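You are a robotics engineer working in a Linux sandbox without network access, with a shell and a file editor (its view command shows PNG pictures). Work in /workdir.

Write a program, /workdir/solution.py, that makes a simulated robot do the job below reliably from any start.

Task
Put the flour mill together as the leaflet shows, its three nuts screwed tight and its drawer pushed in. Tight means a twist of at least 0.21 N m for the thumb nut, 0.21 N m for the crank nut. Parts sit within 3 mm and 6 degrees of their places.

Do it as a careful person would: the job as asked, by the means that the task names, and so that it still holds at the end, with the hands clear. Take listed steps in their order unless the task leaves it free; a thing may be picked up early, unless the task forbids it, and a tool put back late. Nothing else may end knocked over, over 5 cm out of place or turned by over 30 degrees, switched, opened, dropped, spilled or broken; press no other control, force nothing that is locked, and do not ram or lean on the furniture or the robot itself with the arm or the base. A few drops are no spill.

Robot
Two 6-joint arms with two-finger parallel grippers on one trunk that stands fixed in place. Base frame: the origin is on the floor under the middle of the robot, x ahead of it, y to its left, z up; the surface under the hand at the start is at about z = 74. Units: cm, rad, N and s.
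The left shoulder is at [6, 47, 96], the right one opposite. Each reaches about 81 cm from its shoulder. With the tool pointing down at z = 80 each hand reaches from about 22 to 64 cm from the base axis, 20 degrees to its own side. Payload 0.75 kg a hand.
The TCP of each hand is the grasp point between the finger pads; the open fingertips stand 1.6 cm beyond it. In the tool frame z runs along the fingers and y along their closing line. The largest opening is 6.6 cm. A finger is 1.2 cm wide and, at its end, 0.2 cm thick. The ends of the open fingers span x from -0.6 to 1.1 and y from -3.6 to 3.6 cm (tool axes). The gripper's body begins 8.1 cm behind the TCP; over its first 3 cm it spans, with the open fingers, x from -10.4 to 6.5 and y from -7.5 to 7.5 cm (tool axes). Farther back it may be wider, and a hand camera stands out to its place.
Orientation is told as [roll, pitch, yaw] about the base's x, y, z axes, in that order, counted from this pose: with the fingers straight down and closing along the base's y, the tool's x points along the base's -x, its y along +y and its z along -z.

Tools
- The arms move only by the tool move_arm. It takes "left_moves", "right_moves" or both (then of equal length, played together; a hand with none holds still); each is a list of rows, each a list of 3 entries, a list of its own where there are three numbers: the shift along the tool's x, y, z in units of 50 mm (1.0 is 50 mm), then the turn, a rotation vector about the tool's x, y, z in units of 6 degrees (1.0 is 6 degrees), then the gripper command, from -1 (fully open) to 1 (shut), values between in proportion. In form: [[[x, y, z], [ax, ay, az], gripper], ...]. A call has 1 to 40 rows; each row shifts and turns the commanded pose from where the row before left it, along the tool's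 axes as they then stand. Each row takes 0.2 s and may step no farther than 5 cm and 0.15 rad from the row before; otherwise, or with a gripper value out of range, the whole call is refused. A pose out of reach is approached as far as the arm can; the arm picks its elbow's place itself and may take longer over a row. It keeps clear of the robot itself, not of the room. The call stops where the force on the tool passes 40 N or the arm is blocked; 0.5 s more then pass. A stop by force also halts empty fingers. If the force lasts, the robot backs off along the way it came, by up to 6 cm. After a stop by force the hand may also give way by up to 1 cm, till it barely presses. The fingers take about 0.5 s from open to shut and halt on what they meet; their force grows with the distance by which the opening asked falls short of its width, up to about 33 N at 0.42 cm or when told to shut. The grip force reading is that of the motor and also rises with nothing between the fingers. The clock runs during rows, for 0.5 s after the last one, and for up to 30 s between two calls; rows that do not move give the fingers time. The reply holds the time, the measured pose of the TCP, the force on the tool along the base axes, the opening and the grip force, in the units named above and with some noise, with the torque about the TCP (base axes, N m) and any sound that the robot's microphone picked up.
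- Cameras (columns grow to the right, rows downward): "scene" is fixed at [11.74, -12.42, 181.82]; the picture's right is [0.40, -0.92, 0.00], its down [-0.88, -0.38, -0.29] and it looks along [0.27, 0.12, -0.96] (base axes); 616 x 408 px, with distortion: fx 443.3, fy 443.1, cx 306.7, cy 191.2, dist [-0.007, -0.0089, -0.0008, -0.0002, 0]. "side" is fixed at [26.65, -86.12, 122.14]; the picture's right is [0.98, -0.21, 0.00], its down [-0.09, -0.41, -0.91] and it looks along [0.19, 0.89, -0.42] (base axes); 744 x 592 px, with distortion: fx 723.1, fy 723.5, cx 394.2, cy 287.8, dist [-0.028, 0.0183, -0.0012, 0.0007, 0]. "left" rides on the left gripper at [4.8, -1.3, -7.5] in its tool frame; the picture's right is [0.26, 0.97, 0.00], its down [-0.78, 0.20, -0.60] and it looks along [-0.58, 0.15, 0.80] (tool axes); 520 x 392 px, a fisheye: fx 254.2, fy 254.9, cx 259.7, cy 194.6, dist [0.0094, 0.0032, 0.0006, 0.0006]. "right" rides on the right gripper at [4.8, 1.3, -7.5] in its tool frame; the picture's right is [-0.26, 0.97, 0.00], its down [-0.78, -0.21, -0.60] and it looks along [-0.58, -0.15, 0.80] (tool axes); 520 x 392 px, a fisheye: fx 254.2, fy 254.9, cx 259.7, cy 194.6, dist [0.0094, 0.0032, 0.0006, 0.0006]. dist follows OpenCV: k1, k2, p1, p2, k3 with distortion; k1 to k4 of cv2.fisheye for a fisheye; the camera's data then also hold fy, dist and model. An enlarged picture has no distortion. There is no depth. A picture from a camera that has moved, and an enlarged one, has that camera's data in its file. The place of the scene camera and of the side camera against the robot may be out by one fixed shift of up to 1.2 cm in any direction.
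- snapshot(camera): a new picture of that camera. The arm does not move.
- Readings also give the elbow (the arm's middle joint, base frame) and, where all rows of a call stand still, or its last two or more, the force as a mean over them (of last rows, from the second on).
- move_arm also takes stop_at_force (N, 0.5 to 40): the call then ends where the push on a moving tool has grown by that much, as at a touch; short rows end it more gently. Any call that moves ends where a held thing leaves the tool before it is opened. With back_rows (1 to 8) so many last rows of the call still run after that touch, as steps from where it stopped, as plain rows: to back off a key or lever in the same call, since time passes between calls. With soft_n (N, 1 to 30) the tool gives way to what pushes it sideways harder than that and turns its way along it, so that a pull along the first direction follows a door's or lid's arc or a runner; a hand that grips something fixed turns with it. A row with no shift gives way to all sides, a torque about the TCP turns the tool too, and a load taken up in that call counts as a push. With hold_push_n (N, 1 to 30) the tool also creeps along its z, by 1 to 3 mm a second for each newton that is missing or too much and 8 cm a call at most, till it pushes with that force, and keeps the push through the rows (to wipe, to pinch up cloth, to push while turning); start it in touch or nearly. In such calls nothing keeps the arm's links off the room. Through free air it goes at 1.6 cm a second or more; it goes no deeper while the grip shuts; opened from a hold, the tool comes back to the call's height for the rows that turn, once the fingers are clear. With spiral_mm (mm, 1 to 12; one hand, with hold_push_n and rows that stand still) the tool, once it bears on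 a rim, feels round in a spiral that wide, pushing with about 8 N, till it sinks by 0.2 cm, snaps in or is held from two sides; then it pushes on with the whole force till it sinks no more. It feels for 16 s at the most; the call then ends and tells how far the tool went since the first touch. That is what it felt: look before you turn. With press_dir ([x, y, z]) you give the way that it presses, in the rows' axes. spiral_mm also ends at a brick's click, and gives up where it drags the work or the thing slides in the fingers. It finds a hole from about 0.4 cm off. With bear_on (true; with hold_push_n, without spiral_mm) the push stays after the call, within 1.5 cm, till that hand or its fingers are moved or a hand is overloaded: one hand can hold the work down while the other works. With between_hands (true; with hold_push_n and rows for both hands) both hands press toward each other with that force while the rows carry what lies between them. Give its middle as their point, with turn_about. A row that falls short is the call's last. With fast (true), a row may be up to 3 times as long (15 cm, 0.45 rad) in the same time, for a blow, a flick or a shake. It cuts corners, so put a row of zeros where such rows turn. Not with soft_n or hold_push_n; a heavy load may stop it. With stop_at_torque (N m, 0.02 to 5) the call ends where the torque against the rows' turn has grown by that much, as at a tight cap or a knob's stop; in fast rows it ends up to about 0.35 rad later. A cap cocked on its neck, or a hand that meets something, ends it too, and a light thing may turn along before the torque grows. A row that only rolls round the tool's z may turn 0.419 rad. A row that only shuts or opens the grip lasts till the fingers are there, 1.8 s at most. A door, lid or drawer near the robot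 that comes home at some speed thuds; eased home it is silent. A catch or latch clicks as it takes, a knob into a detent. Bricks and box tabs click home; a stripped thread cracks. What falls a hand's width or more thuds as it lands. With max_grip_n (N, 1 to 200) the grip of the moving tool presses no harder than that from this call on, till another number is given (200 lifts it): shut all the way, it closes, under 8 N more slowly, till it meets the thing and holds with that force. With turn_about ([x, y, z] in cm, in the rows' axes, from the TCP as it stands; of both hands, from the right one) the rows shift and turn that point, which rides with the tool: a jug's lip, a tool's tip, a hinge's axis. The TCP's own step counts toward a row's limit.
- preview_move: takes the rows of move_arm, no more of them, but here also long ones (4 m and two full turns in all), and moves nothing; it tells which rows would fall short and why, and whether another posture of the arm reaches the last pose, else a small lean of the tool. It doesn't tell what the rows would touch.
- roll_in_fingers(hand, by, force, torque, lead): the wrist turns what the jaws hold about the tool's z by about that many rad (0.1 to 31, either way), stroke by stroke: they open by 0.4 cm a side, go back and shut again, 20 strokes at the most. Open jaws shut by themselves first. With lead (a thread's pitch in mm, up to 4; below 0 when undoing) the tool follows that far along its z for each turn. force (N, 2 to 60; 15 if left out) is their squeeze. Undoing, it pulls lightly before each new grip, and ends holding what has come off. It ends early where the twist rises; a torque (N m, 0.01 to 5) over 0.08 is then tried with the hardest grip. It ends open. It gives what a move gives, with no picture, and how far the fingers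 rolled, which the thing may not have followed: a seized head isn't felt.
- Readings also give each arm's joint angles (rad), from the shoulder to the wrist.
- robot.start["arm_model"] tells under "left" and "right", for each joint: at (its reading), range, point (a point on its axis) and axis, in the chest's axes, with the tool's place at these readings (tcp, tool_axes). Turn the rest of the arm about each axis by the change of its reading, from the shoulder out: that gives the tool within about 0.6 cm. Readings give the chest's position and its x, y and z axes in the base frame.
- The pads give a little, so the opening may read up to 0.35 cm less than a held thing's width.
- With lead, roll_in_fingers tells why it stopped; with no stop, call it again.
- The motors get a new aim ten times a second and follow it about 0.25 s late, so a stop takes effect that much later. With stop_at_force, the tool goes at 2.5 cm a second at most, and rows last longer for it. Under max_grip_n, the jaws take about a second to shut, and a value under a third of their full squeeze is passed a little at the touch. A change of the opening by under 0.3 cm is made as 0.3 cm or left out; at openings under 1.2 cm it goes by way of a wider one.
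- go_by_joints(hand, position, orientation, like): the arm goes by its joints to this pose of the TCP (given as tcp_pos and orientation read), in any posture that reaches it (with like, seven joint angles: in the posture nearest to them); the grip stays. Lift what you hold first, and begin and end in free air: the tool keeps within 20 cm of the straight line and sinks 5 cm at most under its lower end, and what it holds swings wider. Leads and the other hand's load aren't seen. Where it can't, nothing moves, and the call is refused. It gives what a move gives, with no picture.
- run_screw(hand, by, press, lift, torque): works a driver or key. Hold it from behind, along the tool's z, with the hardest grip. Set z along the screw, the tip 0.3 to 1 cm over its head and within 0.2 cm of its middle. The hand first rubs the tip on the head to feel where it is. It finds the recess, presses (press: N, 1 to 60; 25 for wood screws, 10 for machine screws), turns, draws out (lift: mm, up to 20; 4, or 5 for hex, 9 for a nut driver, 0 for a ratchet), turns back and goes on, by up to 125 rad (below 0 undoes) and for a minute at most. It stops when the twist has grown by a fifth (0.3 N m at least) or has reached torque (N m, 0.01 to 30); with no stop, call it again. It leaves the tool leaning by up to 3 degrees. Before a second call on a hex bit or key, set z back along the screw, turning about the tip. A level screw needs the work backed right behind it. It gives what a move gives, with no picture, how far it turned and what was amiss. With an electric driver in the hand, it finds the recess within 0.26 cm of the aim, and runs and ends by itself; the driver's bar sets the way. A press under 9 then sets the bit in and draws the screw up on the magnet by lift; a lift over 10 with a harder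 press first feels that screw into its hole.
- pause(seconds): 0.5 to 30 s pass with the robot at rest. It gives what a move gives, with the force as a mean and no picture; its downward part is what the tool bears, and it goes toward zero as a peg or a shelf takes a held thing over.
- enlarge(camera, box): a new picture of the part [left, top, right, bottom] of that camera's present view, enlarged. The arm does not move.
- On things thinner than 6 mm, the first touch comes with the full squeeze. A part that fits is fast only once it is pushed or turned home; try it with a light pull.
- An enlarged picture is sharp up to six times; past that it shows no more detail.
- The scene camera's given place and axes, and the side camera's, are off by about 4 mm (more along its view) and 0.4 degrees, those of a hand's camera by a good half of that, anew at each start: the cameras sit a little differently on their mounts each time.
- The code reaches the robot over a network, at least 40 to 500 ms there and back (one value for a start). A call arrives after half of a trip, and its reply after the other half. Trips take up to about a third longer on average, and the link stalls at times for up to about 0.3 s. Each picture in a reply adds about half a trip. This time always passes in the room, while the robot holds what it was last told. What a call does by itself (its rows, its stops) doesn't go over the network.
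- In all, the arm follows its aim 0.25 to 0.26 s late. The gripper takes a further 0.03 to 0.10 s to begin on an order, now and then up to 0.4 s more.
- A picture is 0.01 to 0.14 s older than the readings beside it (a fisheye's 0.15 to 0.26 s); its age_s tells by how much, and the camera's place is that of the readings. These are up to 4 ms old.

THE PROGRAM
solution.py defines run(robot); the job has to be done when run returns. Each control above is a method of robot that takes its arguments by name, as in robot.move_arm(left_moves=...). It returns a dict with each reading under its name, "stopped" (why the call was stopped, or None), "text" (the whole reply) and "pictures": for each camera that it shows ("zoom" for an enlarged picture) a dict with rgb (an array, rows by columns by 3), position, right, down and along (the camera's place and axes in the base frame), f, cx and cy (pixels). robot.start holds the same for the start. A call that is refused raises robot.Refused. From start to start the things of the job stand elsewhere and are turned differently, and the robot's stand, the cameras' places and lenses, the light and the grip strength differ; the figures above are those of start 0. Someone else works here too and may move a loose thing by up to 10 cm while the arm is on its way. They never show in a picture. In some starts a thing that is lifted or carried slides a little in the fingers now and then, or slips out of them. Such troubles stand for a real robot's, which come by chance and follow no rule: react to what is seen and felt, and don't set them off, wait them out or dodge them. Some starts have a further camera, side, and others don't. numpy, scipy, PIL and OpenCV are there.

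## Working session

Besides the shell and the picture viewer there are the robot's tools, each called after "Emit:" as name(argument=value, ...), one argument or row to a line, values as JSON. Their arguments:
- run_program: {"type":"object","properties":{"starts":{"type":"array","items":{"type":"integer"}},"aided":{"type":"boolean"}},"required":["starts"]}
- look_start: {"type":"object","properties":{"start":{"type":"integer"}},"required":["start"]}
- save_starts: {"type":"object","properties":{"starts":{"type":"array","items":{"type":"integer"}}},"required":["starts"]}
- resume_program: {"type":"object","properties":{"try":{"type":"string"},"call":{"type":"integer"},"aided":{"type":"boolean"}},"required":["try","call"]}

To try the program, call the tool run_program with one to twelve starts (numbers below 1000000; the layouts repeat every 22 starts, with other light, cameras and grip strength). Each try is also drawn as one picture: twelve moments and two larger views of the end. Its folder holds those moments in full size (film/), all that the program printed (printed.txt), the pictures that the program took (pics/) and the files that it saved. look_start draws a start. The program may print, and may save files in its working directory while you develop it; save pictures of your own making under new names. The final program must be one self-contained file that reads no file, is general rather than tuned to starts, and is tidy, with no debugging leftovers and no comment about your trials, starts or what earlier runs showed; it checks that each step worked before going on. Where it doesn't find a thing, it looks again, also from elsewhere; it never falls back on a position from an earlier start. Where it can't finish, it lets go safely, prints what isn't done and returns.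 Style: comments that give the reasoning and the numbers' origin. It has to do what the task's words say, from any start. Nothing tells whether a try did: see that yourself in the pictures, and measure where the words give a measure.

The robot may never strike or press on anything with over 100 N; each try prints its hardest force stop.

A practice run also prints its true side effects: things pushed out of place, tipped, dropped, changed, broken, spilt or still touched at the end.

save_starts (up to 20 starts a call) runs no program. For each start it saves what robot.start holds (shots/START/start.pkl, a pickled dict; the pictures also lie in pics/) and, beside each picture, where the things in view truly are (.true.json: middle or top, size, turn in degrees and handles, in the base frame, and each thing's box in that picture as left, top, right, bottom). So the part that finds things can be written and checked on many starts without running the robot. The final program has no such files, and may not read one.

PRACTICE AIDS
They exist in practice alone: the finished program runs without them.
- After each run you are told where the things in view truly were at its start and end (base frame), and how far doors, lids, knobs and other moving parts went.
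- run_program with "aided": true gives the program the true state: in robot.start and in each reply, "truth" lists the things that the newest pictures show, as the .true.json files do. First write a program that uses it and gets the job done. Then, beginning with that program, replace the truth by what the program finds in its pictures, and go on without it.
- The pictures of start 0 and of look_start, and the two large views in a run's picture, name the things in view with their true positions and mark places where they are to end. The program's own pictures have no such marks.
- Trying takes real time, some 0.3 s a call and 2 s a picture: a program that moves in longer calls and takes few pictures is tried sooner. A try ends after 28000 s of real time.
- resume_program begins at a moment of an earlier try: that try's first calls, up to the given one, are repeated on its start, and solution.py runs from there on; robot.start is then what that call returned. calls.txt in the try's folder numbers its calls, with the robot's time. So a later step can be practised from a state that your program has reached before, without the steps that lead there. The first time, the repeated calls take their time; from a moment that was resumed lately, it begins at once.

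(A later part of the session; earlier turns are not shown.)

```bash
cd /workdir; cat src/90_job.py; cat dev/lib.py dev/sol_whole.py dev/sol_part.py dev/build.py dev/ed.py
```

```text
# ---------------------------------------------------------------------------
# The job
# ---------------------------------------------------------------------------

# The leaflet's steps. seat: the part's foot in the base's axes, from the heights of what lies under it;
# gates: how far above that it meets the tip of a stud, a shoulder or a hole; low: where the hand lets go.
# lead: how far before the first gate its way begins; the drawer's is short, or the hand would meet the shelf.
Step = collections.namedtuple("Step", "name kind seat gates low lead", defaults=(0.0, 2.5))
STEPS = [
    Step("lower bushing", "bushing", (0, 0, 5.75), [1.05]),
    Step("spindle", "spindle", (0, 0, 5.85), [1.8]),
    Step("cone burr", "burr", (0, 0, 8.2), [13.15, 2.45]),
    Step("burr housing", "housing", (0, 0, PLATE_TOP), [12.2]),
    Step("first spacer", "spacer", (STUD_X, 0, 7.56), [11.44]),
    Step("second spacer", "spacer", (-STUD_X, 0, 7.56), [11.44]),
    Step("hopper", "hopper", (0, 0, 10.72), [10.6, 0.68]),
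    Step("bridge", "bridge", (0, 0, 16.36), [5.0, 2.64]),
    Step("upper bushing", "bushing", (0, 0, 16.31), [5.04, 1.05]),
    Step("first thumb nut", "thumb nut", (-STUD_X, 0, 17.36), [1.64], 0.65),
    Step("second thumb nut", "thumb nut", (STUD_X, 0, 17.36), [1.64], 0.65),
    Step("crank", "crank", (0, 0, CRANK_FOOT), [3.05, 1.77]),
    Step("crank nut", "crank nut", (0, 0, 20.3), [1.05], 0.65),
    Step("drawer", "drawer", (0, -2.16, 1.2), [9.5], 4.2, 1.2),
]
TRIES = 6


class Fitting:
    """One step of the leaflet, with what is known about it from one try to the next."""

    def __init__(self, world, step):
        self.world, self.step = world, step
        self.thing = self.way = None
        self.on = False
        self.axes = pose(R=rot((math.pi / 2, 0, 0))) if step.kind == "drawer" else np.eye(4)
        self.fold = {"crank": 4, "crank nut": ROUND}.get(step.kind, KINDS[step.kind].fold)

    @property
    def seat(self):
        world, yaw = self.world, 0.0
        if self.step.kind == "spindle":  # its square is set so that either hand can bring the crank straight on
            left, right = (apply(inverse(world.base.pose), arm.shoulder) for arm in world.arms)
            yaw = np.angle(sum(np.exp(4j * math.atan2(y, x)) for x, y, _ in (left, right))) / 4
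        elif self.step.kind in ("burr", "crank"):
            yaw = yaw_of(world.all("spindle")[0].local)
        return flat(*self.step.seat, yaw)

    @property
    def course(self):
        """The pose at which the hand lets go, and the shift from there to where the way begins."""
        frame, step = self.world.base.pose @ self.seat, self.step
        out = (frame @ self.axes)[:3, 2]
        return shifted(frame, step.low * out), (step.gates[0] + step.lead - step.low) * out

    def choose(self):
        """Of two like parts, the one that is easier to bring; the one on this stud's side is preferred."""
        world = self.world
        loose = [thing for thing in world.all(self.step.kind) if thing.parent is None]
        if len(loose) == 1:
            return loose[0]
        there = both(world, loose[0], *self.course)

        def worth(thing):
            plan = best_plan(both(world, thing, thing.pose), there)
            aside = apply(inverse(world.base.pose), thing.pose[:3, 3])[0]
            return (plan.ease if plan else -20) + 0.01 * self.step.seat[0] * aside
        return max(loose, key=worth)

    def way_for(self, arm, turn):
        # The drawer has 0.4 cm of room above it; it is carried in at half of that.
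        return Way(self.world, arm, raised(spun(self.seat, turn), 0.2 * (self.step.kind == "drawer")), self.axes)

    def take_up(self):
        """Get the part into a hand, and onto its way."""
        world, thing, gate = self.world, self.thing, self.step.gates[0]
        if thing.parent is world.base:    # it is stuck on its way
            here = both(world, thing, thing.pose, 0 * UP)
            plan = best_plan(here, here)
            if not plan:
                raise Trouble(f"no hand can get at the {thing.kind}")
            take(world, thing, plan, 0 * UP)
            now = yaw_of(inverse(world.base.pose @ self.seat) @ thing.pose)
            self.way = self.way_for(plan.arm, now - wrap(now, 2 * math.pi / self.fold))
            return
        if thing.parent is not None and not self.way.is_open(self.step.low, gate + self.step.lead):
            lay_by(world, thing.parent)    # it has slid, and needs a new hold
        if thing.parent is None:
            self.way = self.way_for(*fetch(world, thing, *self.course, self.fold))
        self.way.approach(gate, self.step.lead)
        if not self.way.is_open(self.step.low, gate + 1.0):
            raise Trouble(f"the {thing.kind} has slid in the fingers")

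    def put_on(self):
        world, thing, step = self.world, self.thing, self.step
        self.take_up()
        way = self.way
        pass_gates(way, step.gates)
        if "nut" in step.kind:   # it stops where its thread takes
            way.sink(step.low - 0.1, 0.5, 3.0)
        else:
            work_down(way, step.low + 0.25, 1.5, 6.0)
            way.go(step.low - 0.1, push=2.0 * (step.low == 0))
        note('   seat', way.offset[:3], way.offset[3:] / DEG)
        if not let_go(world, way.arm, world.base):
            thing.known = False
            raise Trouble(f"the {thing.kind} is not seen in its place")
        self.check()

    def check(self):
        """The part is to sit within 3 mm and 6 degrees; once seen there, it is known to rest on its seat."""
        thing, step = self.thing, self.step
        x, y, height = apply(inverse(self.seat @ self.axes), thing.local[:3, 3])
        note('   check', step.name, round(x, 2), round(y, 2), round(height, 2), round(lean_of(thing.local) / DEG, 1), round(yaw_of(thing.local) / DEG))
        if math.hypot(x, y) > 0.5 or lean_of(thing.local) > 8 * DEG or height > step.low + (0.5 if step.low else 0.25):
            raise Trouble(f"the {thing.kind} is not home")
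        place = apply(self.seat @ self.axes, (0, 0, height if step.low else 0))
        thing.reset(self.world.base, flat(*place, yaw_of(thing.local)), sigmas(0.03, (0.25, 0.25, 2)))
        if step.kind == "crank":
            seat_crank(self.world, thing, yaw_of(thing.local), 2)
        self.on = True

    def secure(self):
        world, thing, kind = self.world, self.thing, self.step.kind
        if kind == "thumb nut":
            tighten_thumb_nut(world, thing, self.seat)
        elif kind == "crank nut":
            tighten_crank_nut(world, thing, self.seat)
        elif kind == "drawer":
            push_drawer(world, thing, self.seat)
        if "nut" in kind:
            thing.local = self.seat
        if kind not in ("spindle", "crank"):     # these two go on turning
            world.absorb(thing)

    def sort_out(self):
        """After a mishap: get the hands free of the work, and learn where the part is now."""
        world, thing, way = self.world, self.thing, self.way
        for arm in world.arms:
            if arm.held and holds_still(world, arm):
                if way and way.arm is arm and norm(way.offset[:2]) < 1.5 and way.height < self.step.gates[0] + 1.0:
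                    way.aside = np.zeros(3)
                    way.go(self.step.gates[0] + 1.5)
                continue
            if arm.held:
                arm.held.hang_on(None)
                arm.held.known, arm.held = False, None
            get_clear(world, arm)
        if thing and not thing.known and way and not self.on:
            self.seek_on_way()

    def seek_on_way(self):
        """A part that left the fingers over its place has slid down to its seat, or to one of its gates."""
        world, thing, way = self.world, self.thing, self.way
        for name in (way.arm.side, "side", "scene"):
            for height in [self.step.low] + self.step.gates if name in world.cameras else []:
                thing.reset(world.base, way.seat @ self.axes @ pose(height * UP) @ inverse(self.axes), SLID[0])
                if world.look(name, thing, SLID[1:]) and thing.support > 0.45:
                    thing.known = True
                    return
        thing.hang_on(None)

    def attempt(self):
        find_all(self.world)
        if not self.thing or self.thing.parent is None:
            self.thing = self.choose()
        if not self.on and self.thing.parent is self.world.base:
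            with contextlib.suppress(Trouble):
                self.check()
        if not self.on:
            self.put_on()
        self.secure()


def holds_still(world, arm):
    """Whatever keeps the fingers apart is still between them, however it has slid."""
    arm.grip(0)
    if arm.gap < 0.15:
        return False
    world.look(arm.side, arm.held, [(2.5 ** 2) * slip for slip in map(arm.held.wander, slips(arm))], 2.0)
    return True


def get_clear(world, arm):
    """Open an empty hand, and draw it back from whatever it is near."""
    if arm.opening == 0:
        arm.grip(arm.gap + 1.5)
    if Space(world, arm).hand_room(arm.pose, arm.q, arm.gap) < 1.0:
        arm.follow(arm.line(raised(backed(arm.pose, 3.0), 0.5), 0.6), free=False)


def keep_at(name, attempt, sort_out):
    for left in range(TRIES - 1, -1, -1):
        try:
            if left < TRIES - 1:
                sort_out()
            return attempt()
        except Trouble as trouble:
            if not left:
                raise
            print(f"{name}: {trouble}; trying again")


def prepare(world):
    """Fold the arms away, out of the cameras' view, and learn how the hands' cameras sit."""
    for arm in world.arms:
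        arm.rest()
        arm.follow(joint_line(arm.q, arm.need(rest_pose(arm))))     # up and outward, over everything
        world.set_camera(arm)


def leave(world):
    """Set down whatever is still in a hand, and take the hands away."""
    for arm in world.arms:
        with contextlib.suppress(Trouble):
            if arm.held:
                lay_by(world, arm)
        with contextlib.suppress(Trouble):
            if not arm.held:
                get_clear(world, arm)
                park(world, arm)


def run(robot):
    world, to_do = World(robot), list(STEPS)

    def all_clear():
        for arm in world.arms:
            get_clear(world, arm)
        find_all(world)

    try:
        prepare(world)
        keep_at("base", lambda: (find_all(world), get_bearings(world), place_base(world)), all_clear)
        while to_do:
            note('#####', to_do[0].name, world)
            fitting = Fitting(world, to_do[0])
            keep_at(to_do[0].name, fitting.attempt, fitting.sort_out)
            to_do.pop(0)
        keep_at("crank", lambda: turn_crank(world, world.all("crank")[0], 0.0, 2.5 * DEG), all_clear)
        print("The mill is put together.")
    except Trouble as trouble:
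        print(f"Stopped: {trouble}. Not done: {', '.join(step.name for step in to_do) or 'aligning the crank'}.")
    leave(world)
"""Development: loads src/*.py into one namespace, with logging hooks."""
import glob, os, pickle, sys, time, json
for _f in sorted(glob.glob('/workdir/src/*.py')): exec(compile(open(_f).read(),_f,'exec'))
np.set_printoptions(precision=2,suppress=True,linewidth=200)
cv2.setNumThreads(1)
NAMES={'flour mill base':'base','bushing':'bushing','spindle':'spindle','cone burr':'burr','burr housing':'housing','hopper':'hopper','spacer':'spacer','bridge bar':'bridge','crank':'crank','thumb nut':'thumb nut','crank nut':'crank nut','flour drawer':'drawer','mill parts board':'board'}
def true_pose(t):
    T=flat(t['centre'][0],t['centre'][1],t['foot_top_z'][0],t['yaw']*DEG)
    if 'leaflet' in t['name'] and 'size' in t: T=T@pose((0,-1.4,0))
    return T@pose((-4.89,0,0)) if t['name']=='crank' else T
def draw(pic,items,gamma=0.6):
    im=np.uint8(255*(pic.rgb/255.)**gamma).copy()
    for px,col in items:
        for x,y in px: cv2.circle(im,(int(round(x*16)),int(round(y*16))),10,col,-1,cv2.LINE_AA,4)
    return im
class Counted:
    """Counts calls, keeps the newest truth."""
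    def __init__(s,robot,n=0): s._r=robot; s.n=n; s.start=robot.start; s.Refused=robot.Refused; s.truth={}; s.clock=0
    def __getattr__(s,name):
        if name.startswith('_') or name in('seen','last_truth'): raise AttributeError(name)
        f=getattr(s._r,name)
        def call(**kw):
            s.n+=1; r=f(**kw); s.clock=r.get('clock',s.clock)
            if 'truth' in r: s.last_truth=r['truth']
            return r
        return call
    def __getstate__(s): return dict(n=s.n,start=None,truth={},clock=s.clock,seen=s.__dict__.get('seen',[]))
LOG=dict(fits=[],pic=None,n=0,robot=None,items=[],text=[])
_fit=fit
def flush():
    if LOG['pic'] is not None and LOG['items']:
        os.makedirs('ov',exist_ok=True); im=draw(LOG['pic'],LOG['items'])
        for k,t in enumerate(LOG['text']): cv2.putText(im,t,(3,12+13*k),0,0.42,(255,0,255),1,cv2.LINE_AA)
        cv2.imwrite('ov/%04d.jpg'%LOG['n'],im[...,::-1])
    LOG['items']=[]; LOG['text']=[]
def prior_key(name): return LOG['n'],name
def fit(picture,mesh,T,prior,screens):
    t0=time.process_time(); m=_fit(picture,mesh,T,prior,screens)
    if LOG['robot'] is None: return m
    if picture is not LOG['pic']: flush(); LOG['pic']=picture; LOG['n']=LOG['robot'].n
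    name=getattr(mesh,'name','fingers')
    if m is None: return m
    T1=T@twist(m.twist); p,d=outline(picture,mesh,T1,screens,5)
    if LOG.get('last')==prior_key(name) and LOG['items'] and m.support<LOG['sup']+0.04 and norm(T[:3,3]-LOG['T'][:3,3])<0.01: return m
    LOG['T']=T
    LOG['items'].append((picture.project(apply(T1,p)),(0,255,0) if m.support>0.3 else (255,0,0)))
    LOG['text'].append('%d %s sup %.2f odd %.1f'%(LOG['n'],name,m.support,m.oddness))
    print('   fit %d %-9s %s f%4d sup %.2f odd %.1f n %4d d'%(LOG['n'],name,picture.camera.name[:2],picture.f,m.support,m.oddness,m.count),np.r_[m.twist[:3]*10,m.twist[3:]/DEG].round(1),'%.2fs'%(time.process_time()-t0))
    LOG['last']=prior_key(name); LOG['sup']=m.support
    if m.support>0.25 and LOG.get('keep'):
        os.makedirs('fits',exist_ok=True)
        if picture.camera.arm: pickle.dump(dict(name=name,T=T1,prior=prior,screens=None if screens is None else screens.astype(np.float32),pic={k:getattr(picture,k) for k in ('f','fy','centre','model','dist','told')},png=cv2.imencode('.jpg',picture.rgb,[1,97])[1]),open('fits/%04d_%s.pkl'%(LOG['n'],name.replace(' ','')),'wb'))
    return m
import atexit; atexit.register(flush)
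def save(world,tag,**more):
    flush(); os.makedirs('state',exist_ok=True); n=world.robot.n
    pickle.dump((world,more),open('state/%04d_%s.pkl'%(n,tag),'wb')); print('== saved',n,tag,'clock',world.robot.clock)
def load(path,robot):
    world,more=pickle.load(open(path,'rb')); r=world.robot; r._r=robot; r.start=robot.start; r.Refused=robot.Refused; LOG['robot']=r
    for a in world.arms: a.take(robot.start) if a.side+'_tcp_pos' in robot.start else None
    return world,more
def show_truth(world,*things):
    tr=world.robot.snapshot(camera='side' if 'side' in world.cameras else 'scene').get('truth',[])
    for th in things:
        c=apply(th.pose,th.mesh.middle); cand=[t for t in tr if NAMES.get(t['name'])==th.kind]
        if not cand: print('   truth: no',th.kind); continue
        t=min(cand,key=lambda t:norm(c-t['centre'])); print('   truth',th.kind,t['centre'],'yaw',t['yaw'],'tilt',t['tilt'],'| belief',c,'yaw %.1f tilt %.1f'%(yaw_of(th.pose)/DEG,lean_of(th.pose)/DEG))

def note(*args):
    if args and isinstance(args[-1],World):
        w=args[-1]; tell_truth(); print(*args[:-1],'clock',getattr(w.robot,'clock',0),'cpu %.0f'%time.process_time(),flush=True)
        if isinstance(w.robot,Counted): save(w,args[1].replace(' ','_'))
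    else: print(*args,flush=True)
_add=World.add
def _named(self,kind,mesh):
    mesh.name=kind; return _add(self,kind,mesh)
World.add=_named
_joined=Mesh.joined
def _j(self,other,T):
    m=_joined(self,other,T); m.name='mill'; return m
Mesh.joined=_j
NAMES['flour mill leaflet']='leaflet'
def truth_find(w,truth=None):
    """Stand-in for find_all."""
    if w.things and all(t.known for t in w.things): return
    if truth is None:
        park(w,*[a for a in w.arms if not a.held])
        truth=w.robot.snapshot(camera='scene')['truth']
    truth=[t for t in truth if t['name'] in NAMES]
    if not w.things:
        if isinstance(w.robot,Counted): truth+=[t for t in w.robot.start['truth'] if t['name'] in NAMES and t['name'] not in [u['name'] for u in truth]]
        for t in truth: w.add(NAMES[t['name']],KINDS[NAMES[t['name']]].mesh())
        w.base=w.all('base')[0]
        if not w.all('leaflet'):
            b=[t for t in truth if NAMES[t['name']]=='base'][0]; w.add('leaflet',leaflet_mesh())
            truth.append(dict(name='flour mill leaflet',centre=[b['centre'][0]+17,b['centre'][1]-19,0],foot_top_z=[74,0],yaw=-90,tilt=0))
    for th in w.things:
        if th.known: continue
        c=[t for t in truth if NAMES[t['name']]==th.kind and not any(o.known and norm(o.pose[:3,3]-true_pose(t)[:3,3])<1 for o in w.all(th.kind)) and t['foot_top_z'][0]<77]
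        if not c or c[0]['tilt']>10: raise Trouble('truth: %s is lost %s'%(th.kind,c))
        th.reset(None,true_pose(c[0]),sigmas((.3,.3,.01),(.05,.05,1.5))); th.known=True
    if w.table is None: w.table=ConvexHull(np.concatenate([apply(t.pose,t.cloud)[:,:2] for t in w.things if t.kind!='leaflet']+[[(w.base.pose[0,3]+dx,w.base.pose[1,3]-60) for dx in (-15,10)]]))
if 'find_all' not in globals(): find_all=truth_find
def tell_truth():
    r=LOG['robot']
    if r is None or not hasattr(r,'seen'): return
    for t in r.__dict__.get('last_truth',[]):
        if t['name'] in NAMES and not any(u['name']==t['name'] and norm(np.subtract(u['centre'],t['centre']))<0.3 and abs(u['tilt']-t['tilt'])<3 for u in r.seen):
            print('      truth:',t['name'],t['centre'],'yaw',t['yaw'],'tilt',t['tilt'])
    r.seen=[u for u in r.seen if u['name'] not in [t['name'] for t in r.__dict__.get('last_truth',[])]]+r.__dict__.get('last_truth',[])
def _trouble(s,*a):
    Exception.__init__(s,*a); r=LOG['robot']
    if r is not None and 'out of the' not in a[0]: print('!!',a[0],'call',r.n,'clock',r.clock,flush=True); tell_truth()
Trouble.__init__=_trouble
def whole(robot):
    r=Counted(robot); LOG['robot']=r; r.seen=list(robot.start.get('truth',[])); t0=time.process_time()
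    logged(r,lambda:lib_run(r))
def logged(r,f):
    import traceback
    out=sys.stdout; sys.stdout=open('log.txt','w',buffering=1); t0=time.process_time()
    try: f()
    except BaseException: traceback.print_exc(file=sys.stdout)
    flush(); print('calls',r.n,'clock',r.clock,'cpu %.0f'%(time.process_time()-t0)); sys.stdout.close(); sys.stdout=out
    print(*[l[:150] for l in open('log.txt').read().splitlines() if not l.startswith('   fit')][-2:],sep='\n')
lib_run=run
import sys; sys.path.insert(0,'/workdir/dev')
import lib
run=lib.whole
import sys; sys.path.insert(0,'/workdir/dev')
import lib
from lib import *
def secure(self):
    world, thing, kind = self.world, self.thing, self.step.kind
    if kind == "drawer": push_drawer(world, thing, self.seat)
    if kind not in ("spindle", "crank"): world.absorb(thing)
Fitting.secure=secure
lib.turn_crank=lambda *a:None
run=lib.whole
"""src/*.py -> one file, without the note(...) lines."""
import ast, glob, sys
text = "\n\n\n".join(open(f).read().strip("\n") for f in sorted(glob.glob('/workdir/src/*.py'))) + "\n"
lines = text.split("\n")
drop = set()
for node in ast.walk(ast.parse(text)):
    if isinstance(node, ast.Expr) and isinstance(node.value, ast.Call) and getattr(node.value.func, 'id', '') == 'note':
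        drop |= set(range(node.lineno - 1, node.end_lineno))
text = "\n".join(l for k, l in enumerate(lines) if k not in drop)
compile(text, 'solution.py', 'exec')
assert 'note(' not in text
out = sys.argv[1] if len(sys.argv) > 1 else '/workdir/solution.py'
open(out, 'w').write(text)
print(out, len(text.split("\n")), 'lines')
def sub(f,a,b,n=1):
    f='/workdir/src/'+f if not f.startswith('/') else f
    s=open(f).read(); assert s.count(a)>=1,(f,a); open(f,'w').write(s.replace(a,b) if n==0 else s.replace(a,b,n))
```

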